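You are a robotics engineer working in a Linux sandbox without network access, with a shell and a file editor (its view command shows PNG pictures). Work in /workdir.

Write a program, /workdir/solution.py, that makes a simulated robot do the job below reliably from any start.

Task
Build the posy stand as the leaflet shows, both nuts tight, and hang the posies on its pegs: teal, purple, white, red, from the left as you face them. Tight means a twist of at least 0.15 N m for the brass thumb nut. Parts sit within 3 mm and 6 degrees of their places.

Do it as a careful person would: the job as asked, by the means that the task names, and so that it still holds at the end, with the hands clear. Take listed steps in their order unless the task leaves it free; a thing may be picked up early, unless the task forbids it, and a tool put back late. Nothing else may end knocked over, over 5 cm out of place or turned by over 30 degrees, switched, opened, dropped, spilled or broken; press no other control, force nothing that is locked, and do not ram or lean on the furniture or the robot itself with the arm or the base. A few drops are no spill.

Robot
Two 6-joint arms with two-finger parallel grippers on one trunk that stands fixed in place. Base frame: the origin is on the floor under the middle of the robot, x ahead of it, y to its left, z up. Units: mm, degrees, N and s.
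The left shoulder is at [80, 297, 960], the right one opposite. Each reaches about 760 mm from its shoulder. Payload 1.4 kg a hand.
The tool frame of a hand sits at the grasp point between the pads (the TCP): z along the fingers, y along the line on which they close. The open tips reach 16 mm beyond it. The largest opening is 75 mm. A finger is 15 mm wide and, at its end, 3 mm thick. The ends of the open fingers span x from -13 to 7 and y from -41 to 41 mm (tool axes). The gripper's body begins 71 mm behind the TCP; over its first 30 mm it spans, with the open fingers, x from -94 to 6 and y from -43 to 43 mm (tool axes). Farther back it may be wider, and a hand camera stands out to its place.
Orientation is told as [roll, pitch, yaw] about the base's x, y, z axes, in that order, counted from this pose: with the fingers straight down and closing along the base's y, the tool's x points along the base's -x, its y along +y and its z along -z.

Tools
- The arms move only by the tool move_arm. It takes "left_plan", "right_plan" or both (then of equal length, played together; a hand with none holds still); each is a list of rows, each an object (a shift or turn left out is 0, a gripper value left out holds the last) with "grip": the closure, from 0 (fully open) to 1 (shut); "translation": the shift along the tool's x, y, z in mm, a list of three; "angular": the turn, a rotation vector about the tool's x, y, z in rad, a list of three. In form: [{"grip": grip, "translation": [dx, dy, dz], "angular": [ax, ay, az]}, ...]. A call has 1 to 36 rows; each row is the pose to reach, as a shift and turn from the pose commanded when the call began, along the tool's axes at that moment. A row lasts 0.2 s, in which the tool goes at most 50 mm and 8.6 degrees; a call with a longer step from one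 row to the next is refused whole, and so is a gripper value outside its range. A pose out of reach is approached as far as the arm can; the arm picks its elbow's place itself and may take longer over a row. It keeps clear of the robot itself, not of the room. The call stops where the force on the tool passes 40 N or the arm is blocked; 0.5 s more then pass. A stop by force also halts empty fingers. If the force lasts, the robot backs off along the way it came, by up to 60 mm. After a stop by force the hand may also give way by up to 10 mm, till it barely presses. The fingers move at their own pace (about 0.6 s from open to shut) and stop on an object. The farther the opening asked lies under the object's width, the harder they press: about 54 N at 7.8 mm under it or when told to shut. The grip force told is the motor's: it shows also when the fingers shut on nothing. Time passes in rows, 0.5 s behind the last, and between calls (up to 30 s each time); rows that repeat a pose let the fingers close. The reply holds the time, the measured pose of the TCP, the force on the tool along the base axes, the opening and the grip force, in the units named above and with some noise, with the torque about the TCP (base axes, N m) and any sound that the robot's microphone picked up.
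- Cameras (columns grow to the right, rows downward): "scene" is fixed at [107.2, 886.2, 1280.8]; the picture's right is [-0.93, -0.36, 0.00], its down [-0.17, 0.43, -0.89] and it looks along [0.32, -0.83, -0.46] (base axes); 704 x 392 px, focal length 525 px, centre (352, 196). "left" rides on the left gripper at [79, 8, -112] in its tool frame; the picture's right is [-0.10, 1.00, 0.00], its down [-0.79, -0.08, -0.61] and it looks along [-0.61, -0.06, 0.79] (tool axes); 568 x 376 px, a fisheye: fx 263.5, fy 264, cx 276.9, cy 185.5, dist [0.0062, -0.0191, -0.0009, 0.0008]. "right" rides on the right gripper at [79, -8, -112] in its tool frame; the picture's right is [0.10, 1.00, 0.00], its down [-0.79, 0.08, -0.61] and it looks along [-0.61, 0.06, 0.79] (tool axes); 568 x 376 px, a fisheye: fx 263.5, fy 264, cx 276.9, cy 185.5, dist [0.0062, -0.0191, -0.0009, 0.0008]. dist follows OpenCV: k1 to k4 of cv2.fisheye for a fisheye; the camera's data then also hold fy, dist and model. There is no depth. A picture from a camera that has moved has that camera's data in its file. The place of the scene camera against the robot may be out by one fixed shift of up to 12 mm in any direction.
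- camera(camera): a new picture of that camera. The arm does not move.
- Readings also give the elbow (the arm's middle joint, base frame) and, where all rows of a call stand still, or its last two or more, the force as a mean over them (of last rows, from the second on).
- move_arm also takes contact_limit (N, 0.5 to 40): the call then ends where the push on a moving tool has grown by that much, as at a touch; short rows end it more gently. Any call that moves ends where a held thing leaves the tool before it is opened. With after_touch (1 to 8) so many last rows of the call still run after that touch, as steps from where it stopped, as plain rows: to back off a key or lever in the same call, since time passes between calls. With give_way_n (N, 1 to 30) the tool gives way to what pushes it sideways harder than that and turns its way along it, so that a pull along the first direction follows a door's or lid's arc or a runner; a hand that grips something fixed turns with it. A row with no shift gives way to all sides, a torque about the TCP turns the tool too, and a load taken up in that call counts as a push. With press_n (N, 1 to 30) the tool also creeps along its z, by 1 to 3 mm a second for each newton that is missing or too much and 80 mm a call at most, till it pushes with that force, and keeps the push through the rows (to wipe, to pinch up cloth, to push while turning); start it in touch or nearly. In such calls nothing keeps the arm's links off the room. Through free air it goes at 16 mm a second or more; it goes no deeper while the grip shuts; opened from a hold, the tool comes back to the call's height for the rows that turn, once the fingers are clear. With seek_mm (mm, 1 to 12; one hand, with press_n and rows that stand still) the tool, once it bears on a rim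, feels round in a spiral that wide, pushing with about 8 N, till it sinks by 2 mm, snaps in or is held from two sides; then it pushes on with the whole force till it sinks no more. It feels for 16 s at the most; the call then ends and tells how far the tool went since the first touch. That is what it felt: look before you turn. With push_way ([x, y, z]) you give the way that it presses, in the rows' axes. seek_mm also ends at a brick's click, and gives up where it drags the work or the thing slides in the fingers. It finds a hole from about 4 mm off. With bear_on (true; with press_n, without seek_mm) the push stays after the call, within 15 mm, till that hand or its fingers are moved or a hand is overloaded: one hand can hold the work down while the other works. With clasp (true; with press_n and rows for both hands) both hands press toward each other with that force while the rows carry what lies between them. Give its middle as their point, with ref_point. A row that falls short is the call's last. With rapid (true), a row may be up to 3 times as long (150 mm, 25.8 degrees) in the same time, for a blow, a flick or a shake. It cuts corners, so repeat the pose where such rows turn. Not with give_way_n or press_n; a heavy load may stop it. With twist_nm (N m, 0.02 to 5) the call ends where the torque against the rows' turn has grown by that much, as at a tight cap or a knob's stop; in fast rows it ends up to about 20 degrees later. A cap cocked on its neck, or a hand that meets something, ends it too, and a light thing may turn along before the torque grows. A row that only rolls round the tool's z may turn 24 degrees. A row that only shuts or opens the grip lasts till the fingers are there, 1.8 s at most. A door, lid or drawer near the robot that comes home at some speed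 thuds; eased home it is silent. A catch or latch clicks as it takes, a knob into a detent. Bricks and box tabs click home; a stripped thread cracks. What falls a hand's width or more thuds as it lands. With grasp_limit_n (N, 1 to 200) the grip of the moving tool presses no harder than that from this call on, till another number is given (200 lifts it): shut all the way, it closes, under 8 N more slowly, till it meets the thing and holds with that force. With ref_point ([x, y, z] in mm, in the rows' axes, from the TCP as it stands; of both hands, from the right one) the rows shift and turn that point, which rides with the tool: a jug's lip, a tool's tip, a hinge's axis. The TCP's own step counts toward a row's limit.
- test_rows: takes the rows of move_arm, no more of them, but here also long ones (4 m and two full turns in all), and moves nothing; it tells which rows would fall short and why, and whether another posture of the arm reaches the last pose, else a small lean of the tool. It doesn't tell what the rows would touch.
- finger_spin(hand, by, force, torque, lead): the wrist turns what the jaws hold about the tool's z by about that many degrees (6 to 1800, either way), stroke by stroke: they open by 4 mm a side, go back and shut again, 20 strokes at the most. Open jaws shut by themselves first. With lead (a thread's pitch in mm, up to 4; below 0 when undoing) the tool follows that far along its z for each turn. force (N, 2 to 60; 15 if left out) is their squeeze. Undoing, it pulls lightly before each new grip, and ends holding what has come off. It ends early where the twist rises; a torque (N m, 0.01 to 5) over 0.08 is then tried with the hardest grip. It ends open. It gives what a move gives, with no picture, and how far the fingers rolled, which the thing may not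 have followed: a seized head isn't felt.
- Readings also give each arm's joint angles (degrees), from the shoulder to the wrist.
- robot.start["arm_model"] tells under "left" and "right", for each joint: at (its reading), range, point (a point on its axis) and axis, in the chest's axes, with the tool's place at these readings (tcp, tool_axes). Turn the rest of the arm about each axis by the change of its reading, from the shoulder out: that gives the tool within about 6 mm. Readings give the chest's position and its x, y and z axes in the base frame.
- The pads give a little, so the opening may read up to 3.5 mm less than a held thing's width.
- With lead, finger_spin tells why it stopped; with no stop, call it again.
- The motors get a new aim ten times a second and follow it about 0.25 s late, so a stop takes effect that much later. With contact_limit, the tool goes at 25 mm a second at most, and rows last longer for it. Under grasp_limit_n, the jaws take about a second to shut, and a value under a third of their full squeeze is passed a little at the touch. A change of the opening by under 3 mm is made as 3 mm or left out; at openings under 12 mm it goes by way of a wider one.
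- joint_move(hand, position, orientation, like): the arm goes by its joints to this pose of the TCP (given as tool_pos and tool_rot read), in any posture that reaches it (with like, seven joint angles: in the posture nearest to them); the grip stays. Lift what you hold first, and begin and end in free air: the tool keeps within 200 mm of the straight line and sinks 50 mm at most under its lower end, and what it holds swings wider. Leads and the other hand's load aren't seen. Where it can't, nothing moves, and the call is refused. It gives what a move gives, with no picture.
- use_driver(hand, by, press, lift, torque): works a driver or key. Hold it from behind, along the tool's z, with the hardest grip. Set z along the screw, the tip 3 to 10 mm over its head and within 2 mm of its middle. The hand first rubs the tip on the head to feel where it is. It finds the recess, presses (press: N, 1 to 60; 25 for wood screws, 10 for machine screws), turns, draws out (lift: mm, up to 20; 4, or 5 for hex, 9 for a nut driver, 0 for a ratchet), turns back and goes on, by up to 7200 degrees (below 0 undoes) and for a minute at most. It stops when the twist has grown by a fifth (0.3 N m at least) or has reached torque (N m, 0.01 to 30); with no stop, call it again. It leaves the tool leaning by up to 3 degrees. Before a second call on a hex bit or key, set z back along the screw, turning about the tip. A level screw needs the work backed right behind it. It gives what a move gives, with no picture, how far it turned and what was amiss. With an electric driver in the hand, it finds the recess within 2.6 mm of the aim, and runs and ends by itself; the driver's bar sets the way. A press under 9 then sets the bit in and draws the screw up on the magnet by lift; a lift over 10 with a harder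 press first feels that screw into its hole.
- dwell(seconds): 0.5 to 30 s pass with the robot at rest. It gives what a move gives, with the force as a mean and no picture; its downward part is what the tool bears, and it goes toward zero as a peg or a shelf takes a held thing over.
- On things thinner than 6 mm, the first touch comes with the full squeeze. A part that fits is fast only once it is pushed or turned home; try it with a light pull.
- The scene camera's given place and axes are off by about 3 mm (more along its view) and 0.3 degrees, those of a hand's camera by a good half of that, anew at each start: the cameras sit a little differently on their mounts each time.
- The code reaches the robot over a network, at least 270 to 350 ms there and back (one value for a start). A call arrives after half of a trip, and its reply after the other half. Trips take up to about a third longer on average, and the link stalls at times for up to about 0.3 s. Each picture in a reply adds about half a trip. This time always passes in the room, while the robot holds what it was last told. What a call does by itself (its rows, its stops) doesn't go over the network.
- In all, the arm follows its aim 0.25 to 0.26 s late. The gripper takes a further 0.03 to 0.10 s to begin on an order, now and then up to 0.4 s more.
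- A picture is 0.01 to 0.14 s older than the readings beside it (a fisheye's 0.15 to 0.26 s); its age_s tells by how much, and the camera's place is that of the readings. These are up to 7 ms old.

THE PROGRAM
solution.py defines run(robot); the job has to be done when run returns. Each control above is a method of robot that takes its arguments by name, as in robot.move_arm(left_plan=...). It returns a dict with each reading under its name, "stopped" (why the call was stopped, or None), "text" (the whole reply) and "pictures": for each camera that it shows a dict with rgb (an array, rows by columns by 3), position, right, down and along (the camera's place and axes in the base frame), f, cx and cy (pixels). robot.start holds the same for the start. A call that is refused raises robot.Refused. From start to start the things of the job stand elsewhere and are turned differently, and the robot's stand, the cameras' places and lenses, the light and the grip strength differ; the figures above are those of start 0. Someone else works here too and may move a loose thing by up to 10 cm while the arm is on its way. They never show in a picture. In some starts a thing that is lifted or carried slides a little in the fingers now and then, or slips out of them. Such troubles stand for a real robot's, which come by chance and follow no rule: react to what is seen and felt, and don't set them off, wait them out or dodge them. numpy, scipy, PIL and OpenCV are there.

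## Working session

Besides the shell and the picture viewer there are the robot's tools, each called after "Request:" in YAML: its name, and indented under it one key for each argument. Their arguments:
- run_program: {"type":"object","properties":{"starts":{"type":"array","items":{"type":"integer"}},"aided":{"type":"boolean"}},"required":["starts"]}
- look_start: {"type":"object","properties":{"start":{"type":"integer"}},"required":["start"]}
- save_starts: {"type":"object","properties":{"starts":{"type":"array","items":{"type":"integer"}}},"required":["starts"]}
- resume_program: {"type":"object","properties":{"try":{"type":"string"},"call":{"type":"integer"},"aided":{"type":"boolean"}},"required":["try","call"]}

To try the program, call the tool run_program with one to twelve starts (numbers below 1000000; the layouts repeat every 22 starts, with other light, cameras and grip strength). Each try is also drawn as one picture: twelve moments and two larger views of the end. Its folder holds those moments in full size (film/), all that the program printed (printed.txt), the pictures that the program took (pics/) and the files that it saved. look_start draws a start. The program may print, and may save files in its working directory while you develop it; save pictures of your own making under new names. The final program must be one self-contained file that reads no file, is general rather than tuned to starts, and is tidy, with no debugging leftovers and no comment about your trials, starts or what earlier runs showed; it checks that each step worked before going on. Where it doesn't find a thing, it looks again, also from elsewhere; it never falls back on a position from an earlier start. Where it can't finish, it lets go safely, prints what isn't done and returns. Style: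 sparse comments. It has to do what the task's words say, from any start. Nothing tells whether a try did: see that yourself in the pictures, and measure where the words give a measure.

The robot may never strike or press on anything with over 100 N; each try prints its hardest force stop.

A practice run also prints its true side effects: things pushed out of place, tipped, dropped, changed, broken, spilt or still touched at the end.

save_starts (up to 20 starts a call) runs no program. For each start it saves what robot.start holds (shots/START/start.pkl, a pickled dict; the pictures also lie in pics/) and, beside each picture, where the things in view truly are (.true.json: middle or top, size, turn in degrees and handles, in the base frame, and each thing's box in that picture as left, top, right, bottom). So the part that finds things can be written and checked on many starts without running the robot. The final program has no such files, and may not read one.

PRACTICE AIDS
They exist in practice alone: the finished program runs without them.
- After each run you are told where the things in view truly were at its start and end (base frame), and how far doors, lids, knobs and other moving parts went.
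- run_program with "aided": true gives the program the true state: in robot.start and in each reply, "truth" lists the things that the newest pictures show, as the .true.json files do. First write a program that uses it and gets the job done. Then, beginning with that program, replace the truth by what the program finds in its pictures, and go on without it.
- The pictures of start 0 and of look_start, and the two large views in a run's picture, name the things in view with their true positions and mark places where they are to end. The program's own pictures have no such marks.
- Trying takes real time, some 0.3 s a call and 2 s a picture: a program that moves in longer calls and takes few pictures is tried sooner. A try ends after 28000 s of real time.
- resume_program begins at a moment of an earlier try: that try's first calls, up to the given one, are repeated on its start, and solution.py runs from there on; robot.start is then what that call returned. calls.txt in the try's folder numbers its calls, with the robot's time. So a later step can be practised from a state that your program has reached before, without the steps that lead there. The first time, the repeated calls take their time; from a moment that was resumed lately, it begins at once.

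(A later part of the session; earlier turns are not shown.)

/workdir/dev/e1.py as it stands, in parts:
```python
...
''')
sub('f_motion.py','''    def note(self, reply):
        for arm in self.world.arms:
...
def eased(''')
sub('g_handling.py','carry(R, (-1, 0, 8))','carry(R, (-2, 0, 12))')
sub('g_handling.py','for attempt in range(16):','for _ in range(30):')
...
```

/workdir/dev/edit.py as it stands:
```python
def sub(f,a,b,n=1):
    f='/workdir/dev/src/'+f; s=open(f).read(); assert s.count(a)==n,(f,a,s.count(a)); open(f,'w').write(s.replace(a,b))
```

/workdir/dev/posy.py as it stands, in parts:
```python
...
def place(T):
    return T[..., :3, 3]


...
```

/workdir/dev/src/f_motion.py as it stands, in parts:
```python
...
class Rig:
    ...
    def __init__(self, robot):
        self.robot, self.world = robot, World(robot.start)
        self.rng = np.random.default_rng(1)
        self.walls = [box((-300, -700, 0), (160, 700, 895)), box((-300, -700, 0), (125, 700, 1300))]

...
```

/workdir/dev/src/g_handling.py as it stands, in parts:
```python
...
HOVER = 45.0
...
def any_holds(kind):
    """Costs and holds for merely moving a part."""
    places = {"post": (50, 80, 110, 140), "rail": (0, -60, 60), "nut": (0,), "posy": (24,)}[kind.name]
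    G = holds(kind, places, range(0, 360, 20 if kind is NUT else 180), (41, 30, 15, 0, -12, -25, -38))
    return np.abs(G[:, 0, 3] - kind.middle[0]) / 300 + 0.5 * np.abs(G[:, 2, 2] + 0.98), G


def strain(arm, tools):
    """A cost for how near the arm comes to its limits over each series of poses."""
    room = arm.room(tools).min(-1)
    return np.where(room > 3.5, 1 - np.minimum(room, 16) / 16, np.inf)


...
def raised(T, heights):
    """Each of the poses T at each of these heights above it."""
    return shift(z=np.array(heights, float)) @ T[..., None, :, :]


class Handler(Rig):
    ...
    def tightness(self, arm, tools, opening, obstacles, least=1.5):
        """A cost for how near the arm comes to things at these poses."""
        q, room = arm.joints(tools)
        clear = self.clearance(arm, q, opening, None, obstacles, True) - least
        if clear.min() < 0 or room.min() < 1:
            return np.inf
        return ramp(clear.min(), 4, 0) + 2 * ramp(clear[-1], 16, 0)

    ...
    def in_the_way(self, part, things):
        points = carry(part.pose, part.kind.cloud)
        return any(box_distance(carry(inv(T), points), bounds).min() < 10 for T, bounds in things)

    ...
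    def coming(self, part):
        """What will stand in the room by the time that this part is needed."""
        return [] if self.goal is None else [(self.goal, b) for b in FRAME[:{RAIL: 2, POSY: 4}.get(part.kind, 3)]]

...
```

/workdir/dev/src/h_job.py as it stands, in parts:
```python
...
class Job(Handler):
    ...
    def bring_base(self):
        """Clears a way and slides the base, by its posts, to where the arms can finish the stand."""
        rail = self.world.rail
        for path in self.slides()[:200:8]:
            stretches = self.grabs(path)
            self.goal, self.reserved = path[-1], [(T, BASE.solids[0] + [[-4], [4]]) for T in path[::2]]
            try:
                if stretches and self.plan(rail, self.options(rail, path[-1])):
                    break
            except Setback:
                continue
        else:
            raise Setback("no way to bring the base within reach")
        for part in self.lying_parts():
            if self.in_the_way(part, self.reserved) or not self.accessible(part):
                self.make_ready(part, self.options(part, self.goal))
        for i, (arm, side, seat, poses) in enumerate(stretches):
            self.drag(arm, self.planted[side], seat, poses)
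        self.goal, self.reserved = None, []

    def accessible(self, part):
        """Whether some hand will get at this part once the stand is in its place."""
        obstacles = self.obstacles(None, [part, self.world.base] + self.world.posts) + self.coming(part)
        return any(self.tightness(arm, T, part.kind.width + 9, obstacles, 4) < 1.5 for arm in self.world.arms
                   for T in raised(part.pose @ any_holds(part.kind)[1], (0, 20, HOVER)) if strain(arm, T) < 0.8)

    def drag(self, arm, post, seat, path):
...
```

View /workdir/view/a.png

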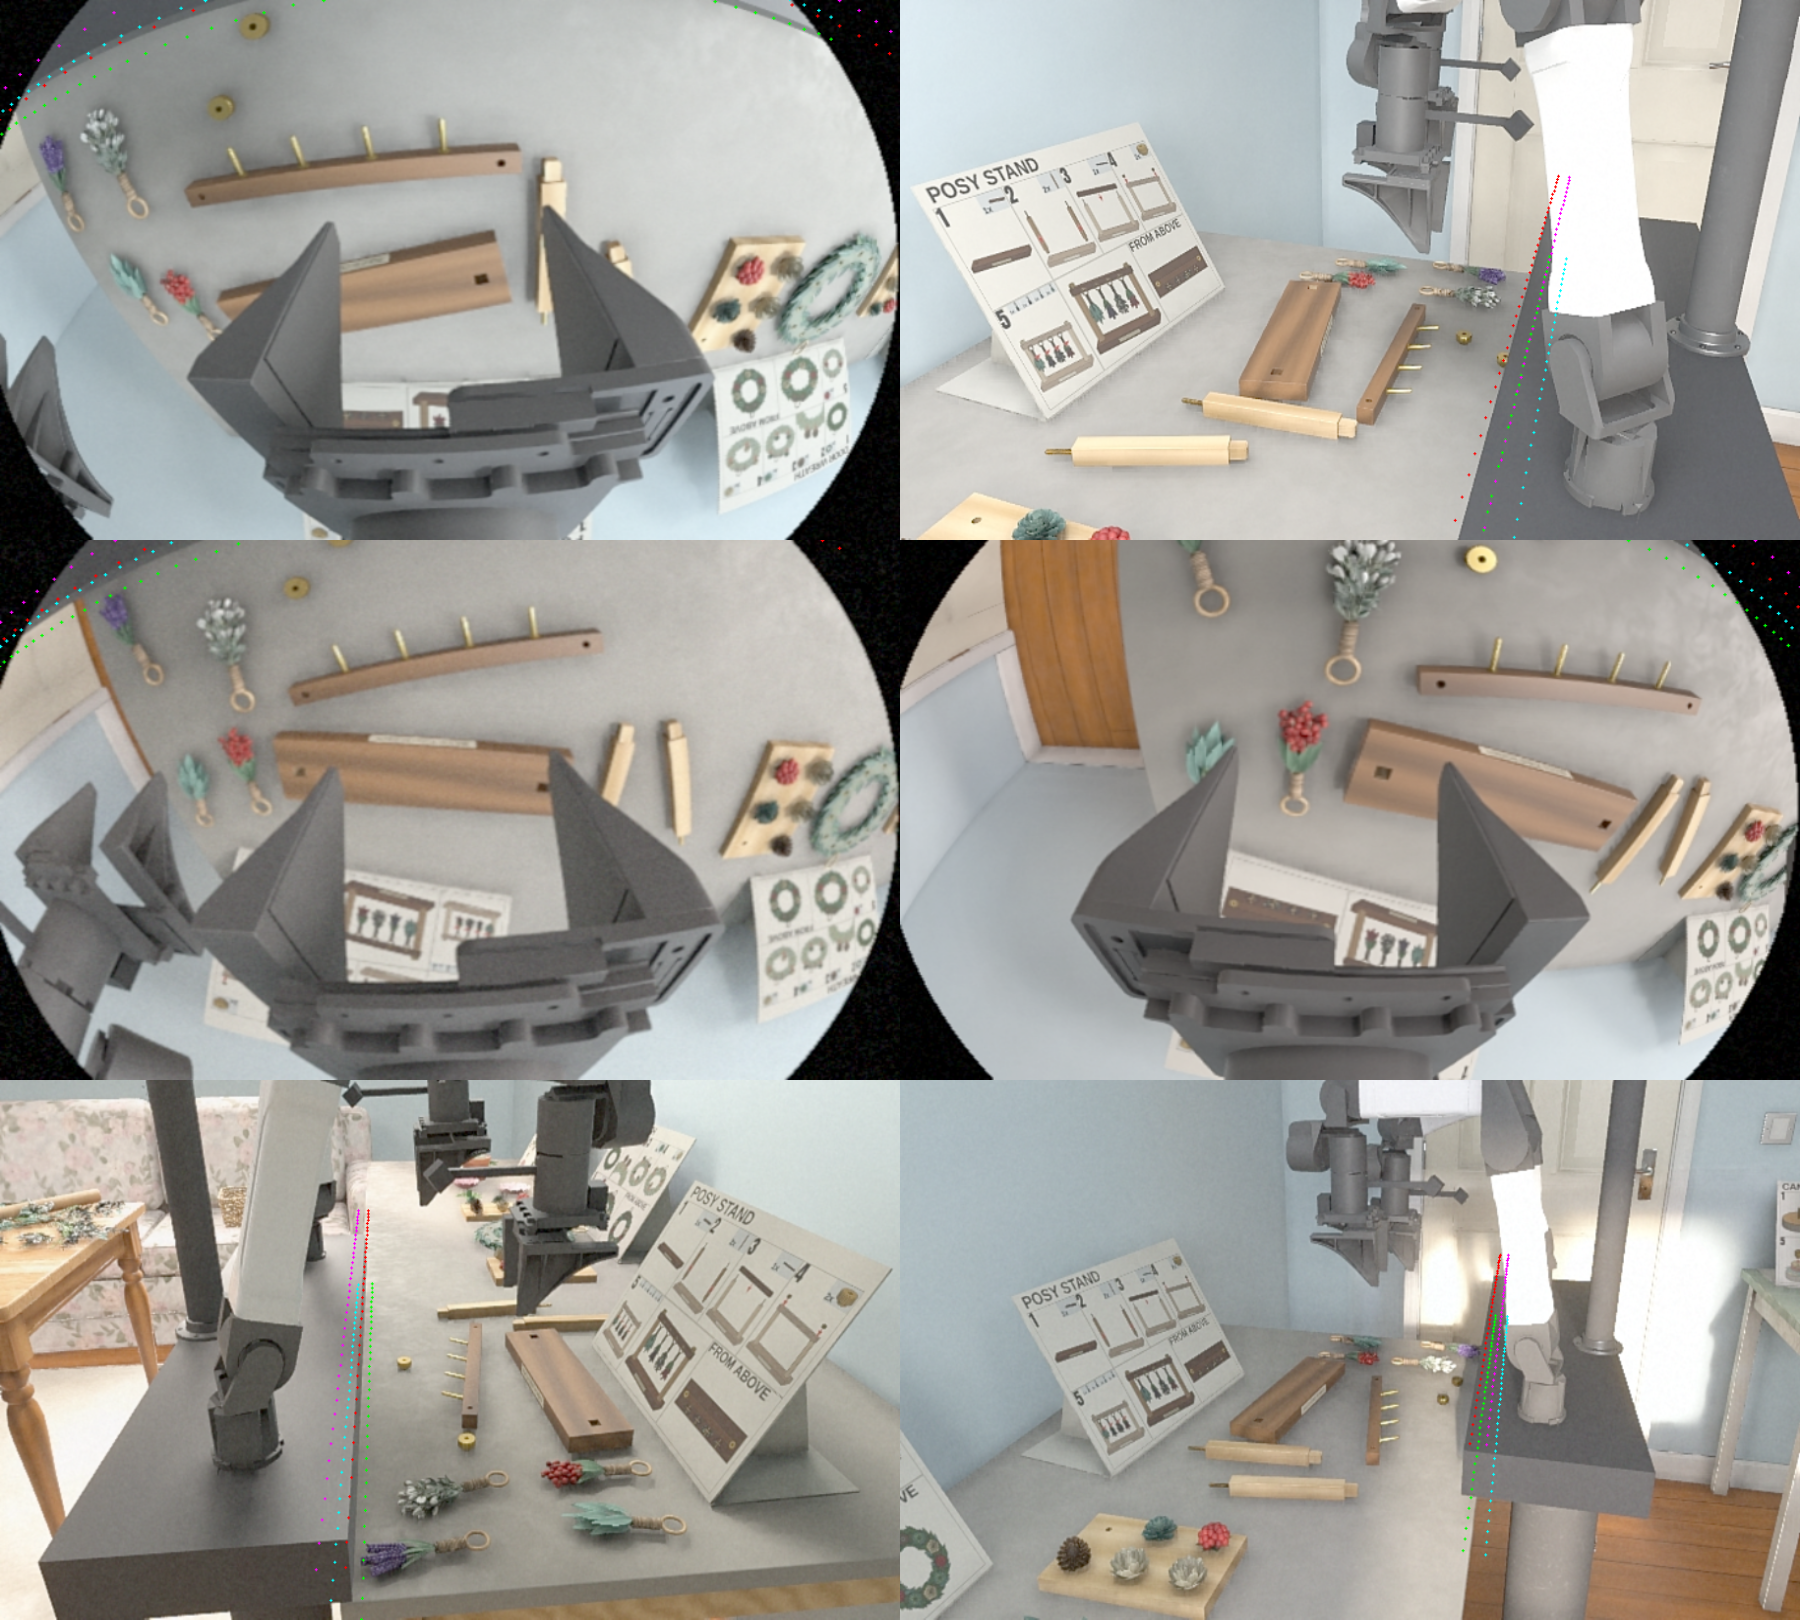

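```bash
cd /workdir/dev; python3 - <<'E'
from edit import sub
sub('g_handling.py','"posy": (24,)}','"posy": (24, 14)}')
sub('g_handling.py','(41, 30, 15, 0, -12, -25, -38))','(41, 36, 28, 15, 0, -14, -30, -43))')
sub('f_motion.py','(160, 700, 895)','(158, 700, 893)')
sub('h_job.py','''            if self.in_the_way(part, self.reserved) or not self.accessible(part):
''','''            if self.in_the_way(part, self.reserved) or self.gets_hemmed_in(part):
''')
sub('h_job.py','''    def accessible(self, part):
        """Whether some hand will get at this part once the stand is in its place."""
        obstacles = self.obstacles(None, [part, self.world.base] + self.world.posts) + self.coming(part)
        return any(self.tightness(arm, T, part.kind.width + 9, obstacles, 4) < 1.5 for arm in self.world.arms
                   for T in raised(part.pose @ any_holds(part.kind)[1], (0, 20, HOVER)) if strain(arm, T) < 0.8)
''','''    def gets_hemmed_in(self, part):
        """Whether a hand can get at this part with ease now, but not once the stand is in its place."""
        def easy(obstacles):
            return any(self.tightness(arm, T, part.kind.width + 9, obstacles, 3) < 1.8 for arm in self.world.arms
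                       for T in raised(part.pose @ any_holds(part.kind)[1], (0, 20, HOVER)) if strain(arm, T) < 0.7)

        later = self.obstacles(None, [part, self.world.base] + self.world.posts) + self.coming(part)
        return not easy(later) and easy(self.obstacles(None, [part]))
''')
E
export OMP_NUM_THREADS=1 OPENBLAS_NUM_THREADS=1; ./launch.sh ",'029_start203/state_111','hang'"; python3 t10.py "[1,6]" 0 2>&1 | cut -c1-330
```

```text
1 899s cpu 62 Lpost Lpost Lpost Rdrag31 Lrail Rnut Rturn136 Rnut Lnut Lturn152 Rteal Rteal Rpurple Rwhite Rred Lred []
6 1045s cpu 86 Lpost Lpost Lpost Lpost Lrail Lwhite Ldrag31 Lrail Rnut Rturn136 Lnut Lturn152 Rteal Rteal Rpurple Lwhite Rred Lred []
```

Request:
resume_program:
  try: "029_start203"
  call: 111
  aided: true

```text
start 203: the program ran to its end; ended at 2645 s after 669 calls; force stops 0; side effects: none; picture: runs/034_start203/film.png
truly, at the start (base frame, mm): stand base middle [463.0, -5.0, 753.0], turned -85.0 degrees; square post middle [546.0, 209.0, 751.0], turned -92.0 degrees; square post middle [412.0, 290.0, 751.0], turned -85.0 degrees; peg rail middle [319.0, 58.0, 751.0], turned -100.0 degrees; teal posy middle [454.0, -310.0, 751.0], turned -102.0 degrees; purple posy middle [235.0, -329.0, 751.0], turned -82.0 degrees; white posy middle [276.0, -236.0, 751.0], turned -75.0 degrees; red posy middle [454.0, -220.0, 751.0], turned -90.0 degrees; brass thumb nut middle [227.0, 91.0, 747.0], turned -163.0 degrees; brass thumb nut middle [301.0, -138.0, 747.0], turned -38.0 degrees; posy stand leaflet middle [658.0, -71.0, 873.0], turned -88.0 degrees; red berry cluster middle [472.0, 467.0, 766.0], turned 169.0 degrees
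truly, at the end (base frame, mm): stand base middle [459.0, -4.0, 753.0], turned -87.0 degrees; square post middle [453.0, 130.0, 861.0], turned -180.0 degrees; square post middle [465.0, -139.0, 861.0], turned -90.0 degrees; peg rail middle [443.0, -4.0, 952.0], turned -87.0 degrees; teal posy middle [454.0, -310.0, 751.0], turned -102.0 degrees; purple posy middle [235.0, -329.0, 751.0], turned -82.0 degrees; white posy middle [276.0, -236.0, 751.0], turned -75.0 degrees; red posy middle [454.0, -220.0, 751.0], turned -90.0 degrees; brass thumb nut middle [453.0, 130.0, 970.0], turned -137.0 degrees; brass thumb nut middle [465.0, -139.0, 970.0], turned 176.0 degrees; posy stand leaflet middle [658.0, -71.0, 873.0], turned -88.0 degrees; red berry cluster middle [472.0, 467.0, 766.0], turned 169.0 degrees; teal succulent middle [550.0, 467.0, 765.0], turned -117.0 degrees
topped in row 30 (right hand): the held thing left the tool; the commanded pose is now the measured one
[347 1137] STEP tighten nut 1
[379 1251] SETBACK in tighten : stopped in row 31 (right hand): the held thing left the tool; the commanded pose is now the measured one
Setback: stopped in row 31 (right hand): the held thing left the tool; the commanded pose is now the measured one
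[383 1266] STEP tighten nut 1
[435 1454] SETBACK in tighten : stopped in row 32 (right hand): the held thing left the tool; the commanded pose is now the measured one
Setback: stopped in row 32 (right hand): the held thing left the tool; the commanded pose is now the measured one
[443 1481] STEP tighten nut 1
[466 1569] SETBACK in tighten : stopped in row 18 (right hand): the held thing left the tool; the commanded pose is now the measured one
Setback: stopped in row 18 (right hand): the held thing left the tool; the commanded pose is now the measured one
[475 1602] STEP tighten nut 1
[501 1698] SETBACK in tighten : stopped in row 18 (right hand): the held thing left the tool; the commanded pose is now the measured one
Setback: stopped in row 18 (right hand): the held thing left the tool; the commanded pose is now the measured one
[509 1732] STEP tighten nut 1
[536 1835] SETBACK in tighten : stopped in row 18 (right hand): the held thing left the tool; the commanded pose is now the measured one
Setback: stopped in row 18 (right hand): the held thing left the tool; the commanded pose is now the measured one
[540 1850] STEP tighten nut 1
[553 1898] SETBACK in tighten : stopped in row 18 (right hand): the held thing left the tool; the commanded pose is now the measured one
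Setback: stopped in row 18 (right hand): the held thing left the tool; the commanded pose is now the measured one
[556 1905] STEP tighten nut 1
[579 1990] SETBACK in tighten : stopped in row 18 (right hand): the held thing left the tool; the commanded pose is now the measured one
Setback: stopped in row 18 (right hand): the held thing left the tool; the commanded pose is now the measured one
[582 1997] STEP tighten nut 1
[598 2054] SETBACK in tighten : stopped in row 18 (right hand): the held thing left the tool; the commanded pose is now the measured one
Setback: stopped in row 18 (right hand): the held thing left the tool; the commanded pose is now the measured one
[601 2063] STEP tighten nut 1
[625 2127] STEP start_nut nut -1
[660 2215] STEP tighten nut -1
[780 2644] STEP hang teal -90.0
[780 2644] END cpu 74
```

```bash
cd /workdir/runs; cat > ../dev/lg.sh <<'E'
#!/bin/bash
# lg.sh RUN from to [width]
awk -v a=$2 -v b=$3 '{split($1,x,"["); if (x[2]+0>=a && x[2]+0<=b) print}' /workdir/runs/$1/log.txt | cut -c1-${4:-170}
E
chmod +x ../dev/lg.sh; grep -v "^Setback" 034_start203/printed.txt | cut -c1-110 | head -12; ../dev/lg.sh 034_start203 111 260 | grep -v "> "
```

```text
[117 364] STEP fit_rail
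[161 472] STEP start_nut nut 1
[188 557] STEP tighten nut 1
[300 973] SETBACK in tighten : stopped in row 29 (right hand): the held thing left the tool; the commanded pos
[303 979] STEP tighten nut 1
[339 1107] SETBACK in tighten : stopped in row 30 (right hand): the held thing left the tool; the commanded po
[347 1137] STEP tighten nut 1
[379 1251] SETBACK in tighten : stopped in row 31 (right hand): the held thing left the tool; the commanded po
[383 1266] STEP tighten nut 1
[435 1454] SETBACK in tighten : stopped in row 32 (right hand): the held thing left the tool; the commanded po
[443 1481] STEP tighten nut 1
[466 1569] SETBACK in tighten : stopped in row 18 (right hand): the held thing left the tool; the commanded po
[113 348]   play right 37 [ 269.8 -388.4 1010.3   -0.4   -9.8  -20.2] lag [-0.51 -0.06  0.07 -0.21  0.54 -0.75] F [-0.5, -0.5, -0.2] T 0.0 w 0.0
[114 350]   play left 2 [446.8 189.  826.6  -0.1 -68.9 -84.1] lag [ 0.22  0.03 -0.46  1.12 -0.    1.07] F [0.5, 0.4, -0.5] T -0.04 w 0.0
[116 364]   play left 52 [416.2  73.3 883.9  30.2 -57.4 -30.2] lag [-0.05 -0.01  0.4  -0.16  0.    0.07] F [0.0, -0.2, 0.2] T 0.0 w 0.0
[117 364] look left base+0.86/0.72 post+1.00/1.00 post+0.94/0.90 teal+0.67/0.65 red+0.75/0.72 0.4s
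[117 364] STEP fit_rail
[118 368]   play left 2 [416.4  73.8 884.   30.4 -57.4 -30.4] lag [ 0.02 -0.05  0.41 -0.2  -0.09 -0.03] F [-0.7, 0.6, 0.3] T 0.0 w 44.6
[120 378]   play left 40 [347.  129.4 807.7   0.4 -39.8 -99.3] lag [ 0.09  0.49 -0.12 -0.1  -0.4   0.23] F [-0.3, 0.0, -0.1] T 0.02 w 44.6
[121 378] look left base+0.77/0.34 rail+0.79/0.48 post+0.95/0.89 post+0.91/0.89 teal+0.90/0.91 purple!0.57/0.57 white+0.79/0.76 nut+0.82/0.77 0.6s
[122 380]   play left 2 [345.5 128.3 807.5   0.4 -39.9 -99.3] lag [ 0.08  0.47 -0.1  -0.11 -0.4   0.23] F [-0.6, -0.6, 0.2] T -0.02 w 44.6
[123 384]   play left 12 [348.2 128.5 789.2  -0.  -40.1 -99.2] lag [-0.1  -0.19  0.4  -0.49 -0.01 -0.28] F [0.8, -0.1, 0.9] T 0.01 w 44.6
[124 387]   play left 14 [346.5 128.5 760.7  -0.1 -40.2 -99. ] lag [-0.07 -0.05 -0.1   0.02  0.05  0.03] F [-0.7, -0.3, 0.3] T 0.01 w 44.6
[125 389]   play left 2 [347.  128.4 761.   -0.  -40.2 -99. ] lag [-0.07  0.   -0.08  0.09  0.02  0.12] F [-1.9, 0.6, 0.4] T -0.05 w 21.4
[126 392]   play left 10 [345.8 128.6 804.2  -0.6 -39.9 -98.5] lag [ 0.12 -0.57 -0.08 -0.33 -1.06  0.23] F [2.2, 0.5, -2.7] T -0.04 w 21.4
[128 404]   play left 49 [ 456.1   70.3 1023.6    0.5  -39.8  -85.3] lag [ 0.24  0.05 -0.45 -0.55 -1.27  0.1 ] F [-0.8, 0.0, -1.3] T -0.03 w 21.4
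[129 406]   play right 2 [ 269.6 -388.9 1010.4   -0.4   -9.8  -20.2] lag [-0.47 -0.13  0.15 -0.22  0.53 -0.7 ] F [-0.1, 0.9, -0.2] T 0.01 w 0.0
[130 410]   play right 18 [ 435.5 -206.  1015.3   30.4  -45.7  -46.7] lag [ 0.24 -0.01  0.27 -0.37 -0.2   0.17] F [-0.5, 0.2, 0.1] T 0.01 w 0.0
[131 410] look left base+1.00/1.00 rail+0.79/0.64 purple+0.74/0.76 white+0.98/0.97 nut+0.86/0.83 0.4s
[132 410] look right rail+0.97/0.78 post+0.93/0.63 teal+1.00/1.00 0.4s
[133 415]   play left 12 [ 455.8   69.9 1010.4    0.5  -40.   -85.5] lag [-0.02 -0.3  -0.08 -1.09 -0.7  -0.2 ] F [-1.5, 0.4, -1.2] T -0.02 w 21.4
[134 418]   play left 10 [ 457.9   70.3 1011.     0.7  -40.2  -85.5] lag [-0.19 -0.45  0.25 -1.07 -0.59 -0.19] F [-0.6, 0.4, -0.9] T -0.01 w 21.4
[135 418] look left base+1.00/1.00 rail+0.83/0.66 purple+0.73/0.73 white+0.92/0.88 nut+0.99/0.98 0.4s
[136 418] look right rail+0.76/0.36 post+0.93/0.57 teal+1.00/1.00 0.3s
[137 423]   play left 10 [ 457.7   69.7 1009.2    0.6  -40.2  -85.4] lag [-0.13 -0.39 -0.13 -0.75 -0.68 -0.06] F [-0.9, -0.4, -1.5] T 0.01 w 21.4
[138 423] look left base+1.00/1.00 rail+0.86/0.66 purple+0.80/0.82 white+0.93/0.88 nut+0.98/0.97 0.3s
[139 423] look right rail+0.74/0.30 post+0.90/0.54 teal+1.00/1.00 0.3s
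[140 428]   play left 14 [456.9  68.8 999.5   0.6 -39.1 -85.5] lag [-0.01 -0.37 -0.16 -0.86 -0.84 -0.11] F [-0.7, 0.6, -1.5] T 0.03 w 21.4
[141 428] look left base+1.00/1.00 rail+0.81/0.48 post+0.67/0.60 purple+0.74/0.76 white+0.90/0.92 nut+0.98/0.97 0.5s
[142 428] look right rail+0.84/0.69 post+0.93/0.66 teal+1.00/1.00 0.3s
[143 432]   play right 2 [ 434.5 -205.8 1015.5   30.4  -45.8  -46.6] lag [ 0.14 -0.07  0.32 -0.46 -0.05  0.07] F [-0.5, 0.3, 0.4] T 0.03 w 0.0
[145 443]   play right 47 [362.6 121.6 927.9 -33.3   3.5 111.9] lag [ 0.01  0.38 -0.32  0.09 -0.37 -0.18] F [-0.8, -2.2, -0.4] T 0.04 w 0.0
[146 443] look left base+1.00/1.00 rail+0.86/0.65 post+0.85/0.65 purple!0.62/0.65 white+0.93/0.93 nut+0.99/0.98 0.6s
[147 443] look right base+0.97/0.90 rail+0.84/0.58 post+0.97/0.91 nut+0.78/0.73 0.6s
[148 448]   play left 10 [458.6  68.2 996.4   0.2 -39.4 -85.2] lag [ 0.05 -0.83  0.1  -0.58 -0.74  0.13] F [0.9, -0.7, -1.0] T -0.04 w 21.4
[149 451]   play left 10 [457.4  69.5 998.9   0.3 -39.3 -85.4] lag [ 0.03 -0.6   0.18 -0.96 -0.86 -0.01] F [0.1, -0.7, -1.6] T 0.01 w 21.4
[150 451] look left base+1.00/1.00 rail+0.83/0.60 post+0.82/0.76 purple+0.69/0.70 white+0.93/0.91 nut+0.87/0.84 0.4s
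[151 451] look right base+0.97/0.90 rail+0.90/0.87 post+0.96/0.88 nut+0.83/0.80 0.2s
[152 457]   play left 15 [458.2  69.8 988.5   0.5 -41.  -85.6] lag [-0.04 -0.59  0.17 -0.84 -0.81 -0.11] F [-0.6, 0.1, -0.2] T -0.01 w 21.4
[153 457] look left base+1.00/1.00 rail+0.83/0.67 post+1.00/1.00 purple!0.53/0.58 white+0.89/0.84 nut+0.89/0.89 0.4s
[154 457] look right base+0.97/0.90 rail+0.90/0.71 post+0.92/0.81 nut+0.78/0.73 0.2s
[155 464]   play left 21 [457.2  69.7 962.8   1.  -42.3 -85.7] lag [ 0.02  0.21 -0.24  0.12 -0.3   0.05] F [-2.4, 0.3, -1.0] T 0.04 w 21.4
[156 464] look left base+1.00/1.00 rail+0.77/0.61 purple!0.58/0.62 white+0.84/0.83 nut+0.81/0.83 0.5s
[157 464] look right base+1.00/1.00 rail+0.81/0.72 post+0.97/0.88 nut+0.81/0.80 0.4s
[158 469]   play left 10 [458.2  69.8 963.9   1.4 -42.5 -86. ] lag [-0.17 -0.42 -0.1  -0.64 -0.64 -0.23] F [-0.7, 0.1, -1.5] T 0.02 w 21.4
[159 470]   play left 2 [459.6  68.9 966.9   2.1 -42.9 -86.7] lag [-0.2  -0.33  0.26 -0.61 -0.42 -0.44] F [-0.4, 0.5, 0.2] T 0.03 w 42.2
[160 472]   play left 8 [ 455.3   95.  1001.4    1.6  -42.7  -86.4] lag [ 0.17 -0.34 -0.5   0.24 -0.11  0.04] F [-0.2, -0.4, -0.4] T 0.05 w 42.2
[161 472] look left base+1.00/1.00 rail+0.90/0.61 purple+0.73/0.74 white+0.85/0.80 red+0.68/0.75 nut+0.91/0.89 0.3s
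[161 472] STEP start_nut nut 1
[162 486]   play left 32 [ 271.4  389.8 1009.2   -0.3  -10.    19.9] lag [-0.1  -0.5   0.39 -0.1   0.39 -0.27] F [1.9, 0.1, 0.9] T 0.01 w 42.2
[163 488]   play right 2 [363.8 121.7 929.  -33.3   3.5 111.7] lag [ 0.03  0.16 -0.03  0.1  -0.15 -0.16] F [-0.4, -0.4, 0.1] T -0.01 w 45.2
[165 501]   play right 53 [ 304.  -140.9  804.7    0.6  -29.8  121. ] lag [-0.39 -0.19  0.27 -0.38  0.25 -0.56] F [-0.3, 0.5, -0.7] T -0.01 w 45.2
[166 501] look right base+0.84/0.39 rail+0.94/0.87 post+0.96/0.92 white+1.00/1.00 nut+0.98/0.95 0.3s
[167 503]   play right 2 [ 302.9 -140.8  805.1    0.8  -29.9  120.9] lag [-0.39 -0.19  0.27 -0.38  0.25 -0.56] F [0.9, -0.7, -0.2] T 0.04 w 45.2
[168 507]   play right 13 [ 306.5 -140.8  787.8    0.1  -30.   118.2] lag [ 0.03 -0.26  0.28 -0.1  -0.02  0.01] F [1.0, 0.4, -0.2] T -0.01 w 45.2
[169 510]   play right 14 [ 305.6 -141.6  760.     0.1  -29.7  118.2] lag [ 0.01 -0.09  0.07 -0.03  0.21 -0.04] F [-0.2, 0.2, -0.2] T -0.01 w 45.2
[170 512]   play right 2 [ 305.4 -141.1  760.1    0.1  -29.7  118.4] lag [-0.11 -0.1   0.13 -0.12  0.22  0.06] F [0.0, -0.2, 0.2] T 0.0 w 21.4
[171 515]   play right 9 [ 304.6 -141.1  803.5    0.3  -29.7  118.3] lag [-0.09 -0.4  -0.04  0.13  0.16 -0.07] F [-0.3, -1.1, -0.9] T 0.02 w 21.4
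[173 528]   play right 53 [ 466.2 -138.1 1018.7    0.2  -30.    21.9] lag [ 0.08  0.38 -0.69  0.22 -0.35  0.24] F [0.0, -0.4, -0.9] T -0.01 w 21.4
[174 529]   play left 2 [ 270.5  389.9 1009.7   -0.   -10.1   20.1] lag [-0.07 -0.22  0.28 -0.14  0.06 -0.04] F [-0.3, 0.3, -0.3] T 0.02 w 0.0
[175 535]   play left 24 [516.7 -23.8 988.4 -29.6 -42.4   0.1] lag [-0.21  0.06  0.29 -0.39 -0.14 -0.18] F [-1.7, 1.7, -0.2] T -0.03 w 0.0
[176 535] look right base+1.00/1.00 rail+0.81/0.64 post+0.92/0.83 post+0.90/0.16 nut+0.90/0.83 0.3s
[177 535] look left rail+0.89/0.50 post+0.83/0.35 nut+1.00/1.00 0.2s
[178 540]   play right 12 [ 467.4 -138.6  998.8    1.5  -30.    21.6] lag [-0.04 -0.19 -0.15 -0.19  0.05 -0.09] F [2.7, 1.1, 1.3] T 0.02 w 21.4
[179 543]   play right 10 [ 468.2 -138.5  999.1    1.4  -30.2   21.7] lag [-0.02 -0.18 -0.19  0.01  0.08  0.02] F [0.6, -0.2, 1.5] T 0.01 w 21.4
[180 543] look right base+1.00/1.00 rail+0.87/0.72 post+0.92/0.79 post+0.93/0.82 nut+0.94/0.85 0.4s
[181 543] look left rail+0.88/0.43 post+0.84/0.35 nut+0.90/0.86 0.4s
[182 549]   play right 17 [ 466.8 -139.3  988.9    1.1  -30.2   22. ] lag [-0.01  0.26  0.05 -0.22  0.16  0.23] F [0.3, -0.3, 1.6] T 0.01 w 21.4
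[183 549] look right base+1.00/1.00 rail+0.87/0.74 post+0.96/0.92 post+0.92/0.79 nut+0.90/0.89 0.5s
[184 549] look left rail+0.87/0.31 post+0.80/0.77 nut+0.89/0.87 0.4s
[185 554]   play right 10 [ 467.  -140.1  989.1    1.   -30.4   22. ] lag [ 0.11 -0.01 -0.28  0.01  0.01  0.09] F [-1.0, -0.5, -1.1] T 0.01 w 21.4
[186 555]   play right 2 [ 466.9 -139.9  989.2    1.2  -30.4   22. ] lag [ 0.16 -0.01 -0.26 -0.01 -0.21  0.14] F [-0.6, -0.4, -0.6] T -0.01 w 40.3
[187 557]   play right 6 [ 466.8 -139.1 1014.7    1.1  -30.7   22.1] lag [-0.14  0.15 -0.3   0.39  0.18 -0.05] F [-0.9, -1.0, 0.2] T 0.0 w 40.3
[188 557] look right base+1.00/1.00 rail+0.94/0.86 post+0.95/0.90 post+0.98/0.96 nut+0.98/0.97 0.4s
[188 557] STEP tighten nut 1
[189 564]   play left 24 [ 271.3  389.  1008.4   -0.3  -10.2   20.1] lag [ 0.12 -0.14 -0.11  0.32  0.05  0.16] F [0.8, -0.1, 0.4] T 0.01 w 0.0
[190 565]   play right 2 [ 467.  -139.4 1014.7    1.1  -30.8   22.1] lag [-0.14  0.23 -0.41  0.52  0.17 -0.04] F [-0.5, -0.7, 0.0] T 0.01 w 40.3
[191 574]   play right 35 [ 467.2 -129.5 1016.5    0.4  -29.7  -42. ] lag [-0.07  0.53 -0.49  0.32 -0.38  0.4 ] F [-0.8, -1.4, -1.2] T 0.03 w 40.3
[192 574] look right rail+0.90/0.51 post+0.95/0.92 teal+0.93/0.87 red+0.98/0.97 nut+0.98/0.95 0.3s
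[194 584]   play right 37 [ 475.8 -144.5 1002.1    0.3  -29.9   85.3] lag [-0.06 -0.32  0.09 -0.12  0.09 -0.15] F [-3.7, -0.3, -2.1] T 0.03 w 40.3
[195 584] look right base+0.96/0.95 rail+0.67/0.47 post+0.94/0.78 nut+0.98/0.97 nut+0.86/0.85 0.4s
[196 588]   play right 12 [ 474.2 -142.9  989.8   -0.1  -30.1   85.7] lag [-0.03 -0.03 -0.07  0.19 -0.05 -0.03] F [-0.9, 0.1, -0.8] T 0.02 w 40.3
[197 591]   play right 2 [ 474.  -142.9  990.1   -0.   -30.1   85.7] lag [-0.03 -0.12  0.13 -0.04 -0.09  0.02] F [-2.3, -0.2, -0.9] T 0.02 w 23.1
[198 598]   play right 31 [ 469.8 -130.8  989.5    0.2  -29.6  -42.4] lag [ 0.09  0.37  0.    0.54 -0.07  0.18] F [-0.9, -0.5, 0.3] T 0.01 w 23.1
[199 599]   play right 2 [ 469.1 -131.3  988.5    0.   -29.5  -42.3] lag [ 0.11  0.44 -0.31  0.6  -0.1   0.2 ] F [-0.3, -1.1, -0.3] T 0.0 w 40.3
[201 608]   play right 37 [ 473.9 -143.5  988.     0.1  -29.9   85.4] lag [-0.1  -0.04 -0.35  0.37  0.13 -0.24] F [0.2, 0.0, 0.2] T 0.02 w 40.3
[202 611]   play right 2 [ 474.  -143.9  990.1   -0.2  -30.    85.6] lag [-0.04  0.18 -0.26  0.29  0.11 -0.11] F [1.6, -0.5, 2.1] T 0.04 w 22.8
[203 618]   play right 32 [ 469.8 -130.6  989.8    0.3  -29.6  -42.4] lag [ 0.17  0.19  0.41  0.36 -0.18  0.3 ] F [-0.5, -1.3, 0.0] T 0.02 w 21.8
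[204 620]   play right 2 [ 468.9 -131.4  988.6   -0.1  -29.5  -42.2] lag [ 0.2   0.17  0.2   0.25 -0.15  0.33] F [-0.3, -0.4, -0.1] T 0.04 w 39.6
[206 629]   play right 37 [ 473.1 -144.1  988.1    0.3  -29.8   85.3] lag [-0.06 -0.04 -0.22  0.02  0.16 -0.19] F [2.1, 0.7, 0.8] T -0.06 w 39.6
[207 631]   play right 2 [ 474.  -143.8  989.9   -0.3  -30.2   85.8] lag [ 0.    0.27 -0.4   0.41 -0.07  0.09] F [3.0, -0.3, 1.9] T 0.03 w 22.1
[208 638]   play right 32 [ 468.9 -130.1  989.2    0.1  -29.3  -42.2] lag [ 0.14  0.06  0.63  0.02 -0.4   0.33] F [-3.3, -2.4, -0.3] T 0.02 w 21.8
[209 640]   play right 2 [ 467.8 -131.7  987.1   -0.3  -29.4  -42.2] lag [ 0.17  0.25 -0.15  0.24 -0.16  0.18] F [-0.7, 0.1, -0.7] T -0.01 w 39.9
[210 640] look right rail+0.80/0.47 post+0.95/0.82 teal+0.91/0.88 red+0.91/0.82 nut+0.99/0.97 0.3s
[212 650]   play right 37 [ 475.5 -145.5  988.2   -0.   -29.9   85.6] lag [ 0.03  0.03 -0.11 -0.06  0.11  0.15] F [-0.8, 0.3, -0.6] T 0.0 w 39.9
[213 650] look right base+0.97/0.95 rail+0.60/0.41 post+0.96/0.85 nut+0.97/0.94 nut+0.94/0.94 0.2s
[214 654]   play right 10 [ 474.2 -143.7  989.4   -0.1  -30.1   85.5] lag [ 0.07  0.1  -0.24  0.24 -0.03 -0.09] F [1.2, -0.2, -1.0] T 0.01 w 39.9
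[215 656]   play right 2 [ 474.1 -143.5  989.5   -0.1  -30.    85.5] lag [ 0.01  0.06 -0.12  0.15  0.07 -0.14] F [0.1, 0.0, 0.3] T 0.03 w 22.4
[216 664]   play right 32 [ 469.1 -130.4  988.9    0.2  -29.4  -42.1] lag [ 0.17  0.6  -0.31  0.76 -0.38  0.55] F [-1.3, -0.6, 0.0] T 0.04 w 22.4
[217 665]   play right 2 [ 467.7 -130.8  987.4   -0.2  -29.3  -42.4] lag [ 0.12  0.43 -0.34  0.3  -0.26 -0.08] F [-0.5, -1.3, -0.5] T 0.04 w 39.6
[219 675]   play right 37 [ 473.8 -143.6  989.2    0.   -30.    85.6] lag [ 0.04  0.06 -0.11  0.02 -0.    0.03] F [-1.5, 0.0, 0.3] T -0.03 w 39.6
[220 677]   play right 2 [ 473.9 -143.4  989.5   -0.1  -30.    85.7] lag [ 0.01  0.09 -0.08  0.04  0.03  0.05] F [1.1, 0.2, 1.6] T 0.03 w 23.1
[221 684]   play right 32 [ 468.6 -130.6  989.2    0.6  -29.7  -42.4] lag [ 0.2   1.02 -0.91  1.21 -0.23  0.45] F [-1.6, -1.9, 0.8] T 0.0 w 23.1
[222 686]   play right 2 [ 467.4 -131.   984.7   -0.6  -29.3  -42. ] lag [ 0.16  0.16 -0.44  0.36 -0.2   0.17] F [-0.8, 0.6, -0.2] T 0.01 w 39.9
[224 695]   play right 37 [ 473.9 -143.7  989.8    0.2  -30.    85.3] lag [ 0.07 -0.15  0.45 -0.4  -0.03 -0.17] F [-0.9, 0.1, -0.8] T -0.05 w 39.9
[225 697]   play right 2 [ 474.2 -142.7  990.7    0.   -30.    85.6] lag [-0.06 -0.21  0.76 -0.51  0.02 -0.09] F [5.4, 0.5, 3.9] T 0.03 w 23.1
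[226 705]   play right 32 [ 468.2 -130.4  989.9    0.5  -29.7  -42.2] lag [ 0.14  0.99 -0.63  0.93 -0.22  0.56] F [0.0, -1.0, -0.2] T 0.04 w 23.1
[227 706]   play right 2 [ 467.  -130.3  986.5   -0.3  -29.5  -42.2] lag [ 0.02  0.39 -0.36  0.26 -0.07 -0.03] F [-1.0, 0.1, -0.3] T -0.03 w 40.3
[228 706] look right rail+0.84/0.54 post+0.93/0.79 teal+1.00/1.00 red+1.00/1.00 nut+0.98/0.94 0.2s
[230 716]   play right 37 [ 476.1 -144.8  988.     0.2  -29.8   85.4] lag [-0.02 -0.54  1.   -0.71  0.14 -0.02] F [1.6, 0.1, 0.1] T -0.01 w 40.3
[231 716] look right base+0.95/0.91 rail!0.58/0.40 post+0.62/0.64 post+0.89/0.65 nut+0.97/0.94 nut+0.93/0.93 0.4s
[232 720]   play right 10 [ 473.8 -144.4  986.7    0.3  -30.    85.4] lag [ 0.15 -0.06 -0.27  0.02 -0.12  0.09] F [-3.6, -0.2, -2.7] T -0.03 w 40.3
[233 722]   play right 2 [ 473.6 -143.6  988.9   -0.2  -30.1   85.6] lag [ 0.02  0.43 -0.6   0.39 -0.03 -0.09] F [-1.4, 0.3, -0.4] T 0.01 w 22.8
[234 730]   play right 32 [ 469.3 -130.7  988.4    0.4  -29.6  -42.2] lag [ 0.13  0.84 -0.61  0.89 -0.27  0.47] F [-0.4, -1.1, -0.2] T 0.0 w 22.8
[235 731]   play right 2 [ 469.  -130.4  987.4    0.1  -29.4  -42.4] lag [ 0.12  0.39 -0.05  0.27 -0.3   0.04] F [-1.4, -0.8, 0.3] T 0.0 w 39.9
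[237 740]   play right 37 [ 473.8 -143.5  988.     0.   -29.8   85.6] lag [-0.06  0.03 -0.08 -0.07  0.16 -0.08] F [0.6, -0.1, 1.4] T 0.01 w 39.9
[238 743]   play right 2 [ 474.1 -143.8  989.4   -0.1  -30.    85.4] lag [ 0.05  0.17 -0.02 -0.03  0.03 -0.27] F [0.8, 0.0, 1.1] T 0.02 w 21.4
[239 750]   play right 32 [ 469.6 -131.   989.2    0.3  -30.1  -42. ] lag [ 0.11  0.45 -0.57  0.66 -0.12  0.7 ] F [0.0, -0.1, 1.4] T 0.04 w 21.4
[240 752]   play right 2 [ 469.6 -130.9  988.9    0.4  -30.1  -42.4] lag [ 0.1   0.38 -0.5   0.53 -0.09  0.29] F [-0.3, -0.2, 0.2] T 0.02 w 39.6
[242 761]   play right 37 [ 475.9 -143.   987.5    0.   -29.8   85.5] lag [-0.06 -0.58  0.85 -0.35  0.18 -0.18] F [1.9, 0.5, 0.4] T 0.0 w 39.6
[243 763]   play right 2 [ 475.7 -143.2  988.7    0.1  -30.    85.6] lag [ 0.05 -0.65  1.23 -0.77 -0.07  0.06] F [1.8, 0.6, 2.3] T -0.02 w 22.4
[244 771]   play right 32 [ 469.3 -130.7  988.5    0.1  -29.8  -42. ] lag [ 0.13  0.11 -0.04  0.14 -0.33  0.57] F [0.4, -0.1, 0.4] T 0.01 w 22.4
[245 772]   play right 2 [ 468.9 -130.6  989.     0.2  -29.7  -42.5] lag [ 0.13  0.01  0.29 -0.31 -0.37  0.04] F [-0.3, -0.7, -0.8] T 0.03 w 40.3
[246 772] look right rail+0.82/0.61 post+0.94/0.78 teal+1.00/1.00 red+1.00/1.00 nut+0.98/0.95 0.3s
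[248 782]   play right 37 [ 474.7 -143.7  986.5    0.   -30.    85.6] lag [-0.03 -0.08 -0.04  0.04 -0.02 -0.06] F [0.4, 0.4, 0.5] T 0.01 w 40.3
[249 782] look right base+0.98/0.96 rail+0.63/0.47 post+0.84/0.77 post+0.90/0.68 nut+0.98/0.95 nut+0.96/0.95 0.2s
[250 786]   play right 2 [ 473.9 -144.9  986.4    0.3  -29.8   85.5] lag [-0.03 -0.21  0.11 -0.26  0.09  0.07] F [-0.9, -0.2, 0.3] T 0.0 w 23.1
[251 793]   play right 32 [ 468.2 -129.5  985.8    0.1  -29.4  -42.1] lag [ 0.06  0.02 -0.26  0.21 -0.68  0.27] F [-1.3, -0.9, -1.3] T 0.04 w 23.1
[252 794]   play right 2 [ 469.1 -129.7  987.8   -0.   -29.8  -42.4] lag [-0.02 -0.37  0.75 -0.56 -0.21 -0.15] F [-0.8, -0.5, -0.6] T 0.0 w 39.9
[254 804]   play right 37 [ 472.9 -143.1  988.3   -0.1  -30.1   85.7] lag [ 0.02  0.3  -0.3   0.03 -0.1  -0.  ] F [-0.7, 0.3, -0.8] T 0.01 w 39.9
[255 806]   play right 10 [ 474.4 -143.7  986.2    0.   -29.9   85.7] lag [ 0.08 -0.18  0.02 -0.03  0.04  0.15] F [-0.5, 0.3, -0.1] T -0.01 w 39.9
[256 809]   play right 2 [ 473.5 -142.6  987.7   -0.1  -30.    85.7] lag [-0.07  0.08 -0.08  0.02  0.01 -0.07] F [-3.4, -1.5, 0.6] T 0.05 w 23.1
[257 816]   play right 32 [ 468.8 -130.2  987.6    0.3  -30.   -42.5] lag [ 0.06  0.17 -0.27  0.22 -0.11  0.07] F [-1.0, -1.1, -0.2] T 0.04 w 23.1
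[258 818]   play right 2 [ 468.7 -130.2  987.2    0.3  -30.   -42.5] lag [ 0.05  0.22 -0.43  0.34 -0.11  0.06] F [0.0, 0.1, 0.6] T -0.02 w 40.3
[260 827]   play right 37 [ 474.1 -143.4  987.1    0.   -30.    85.5] lag [ 0.07 -0.12  0.16 -0.13 -0.01 -0.06] F [-1.4, 0.0, -0.8] T 0.0 w 40.3
```

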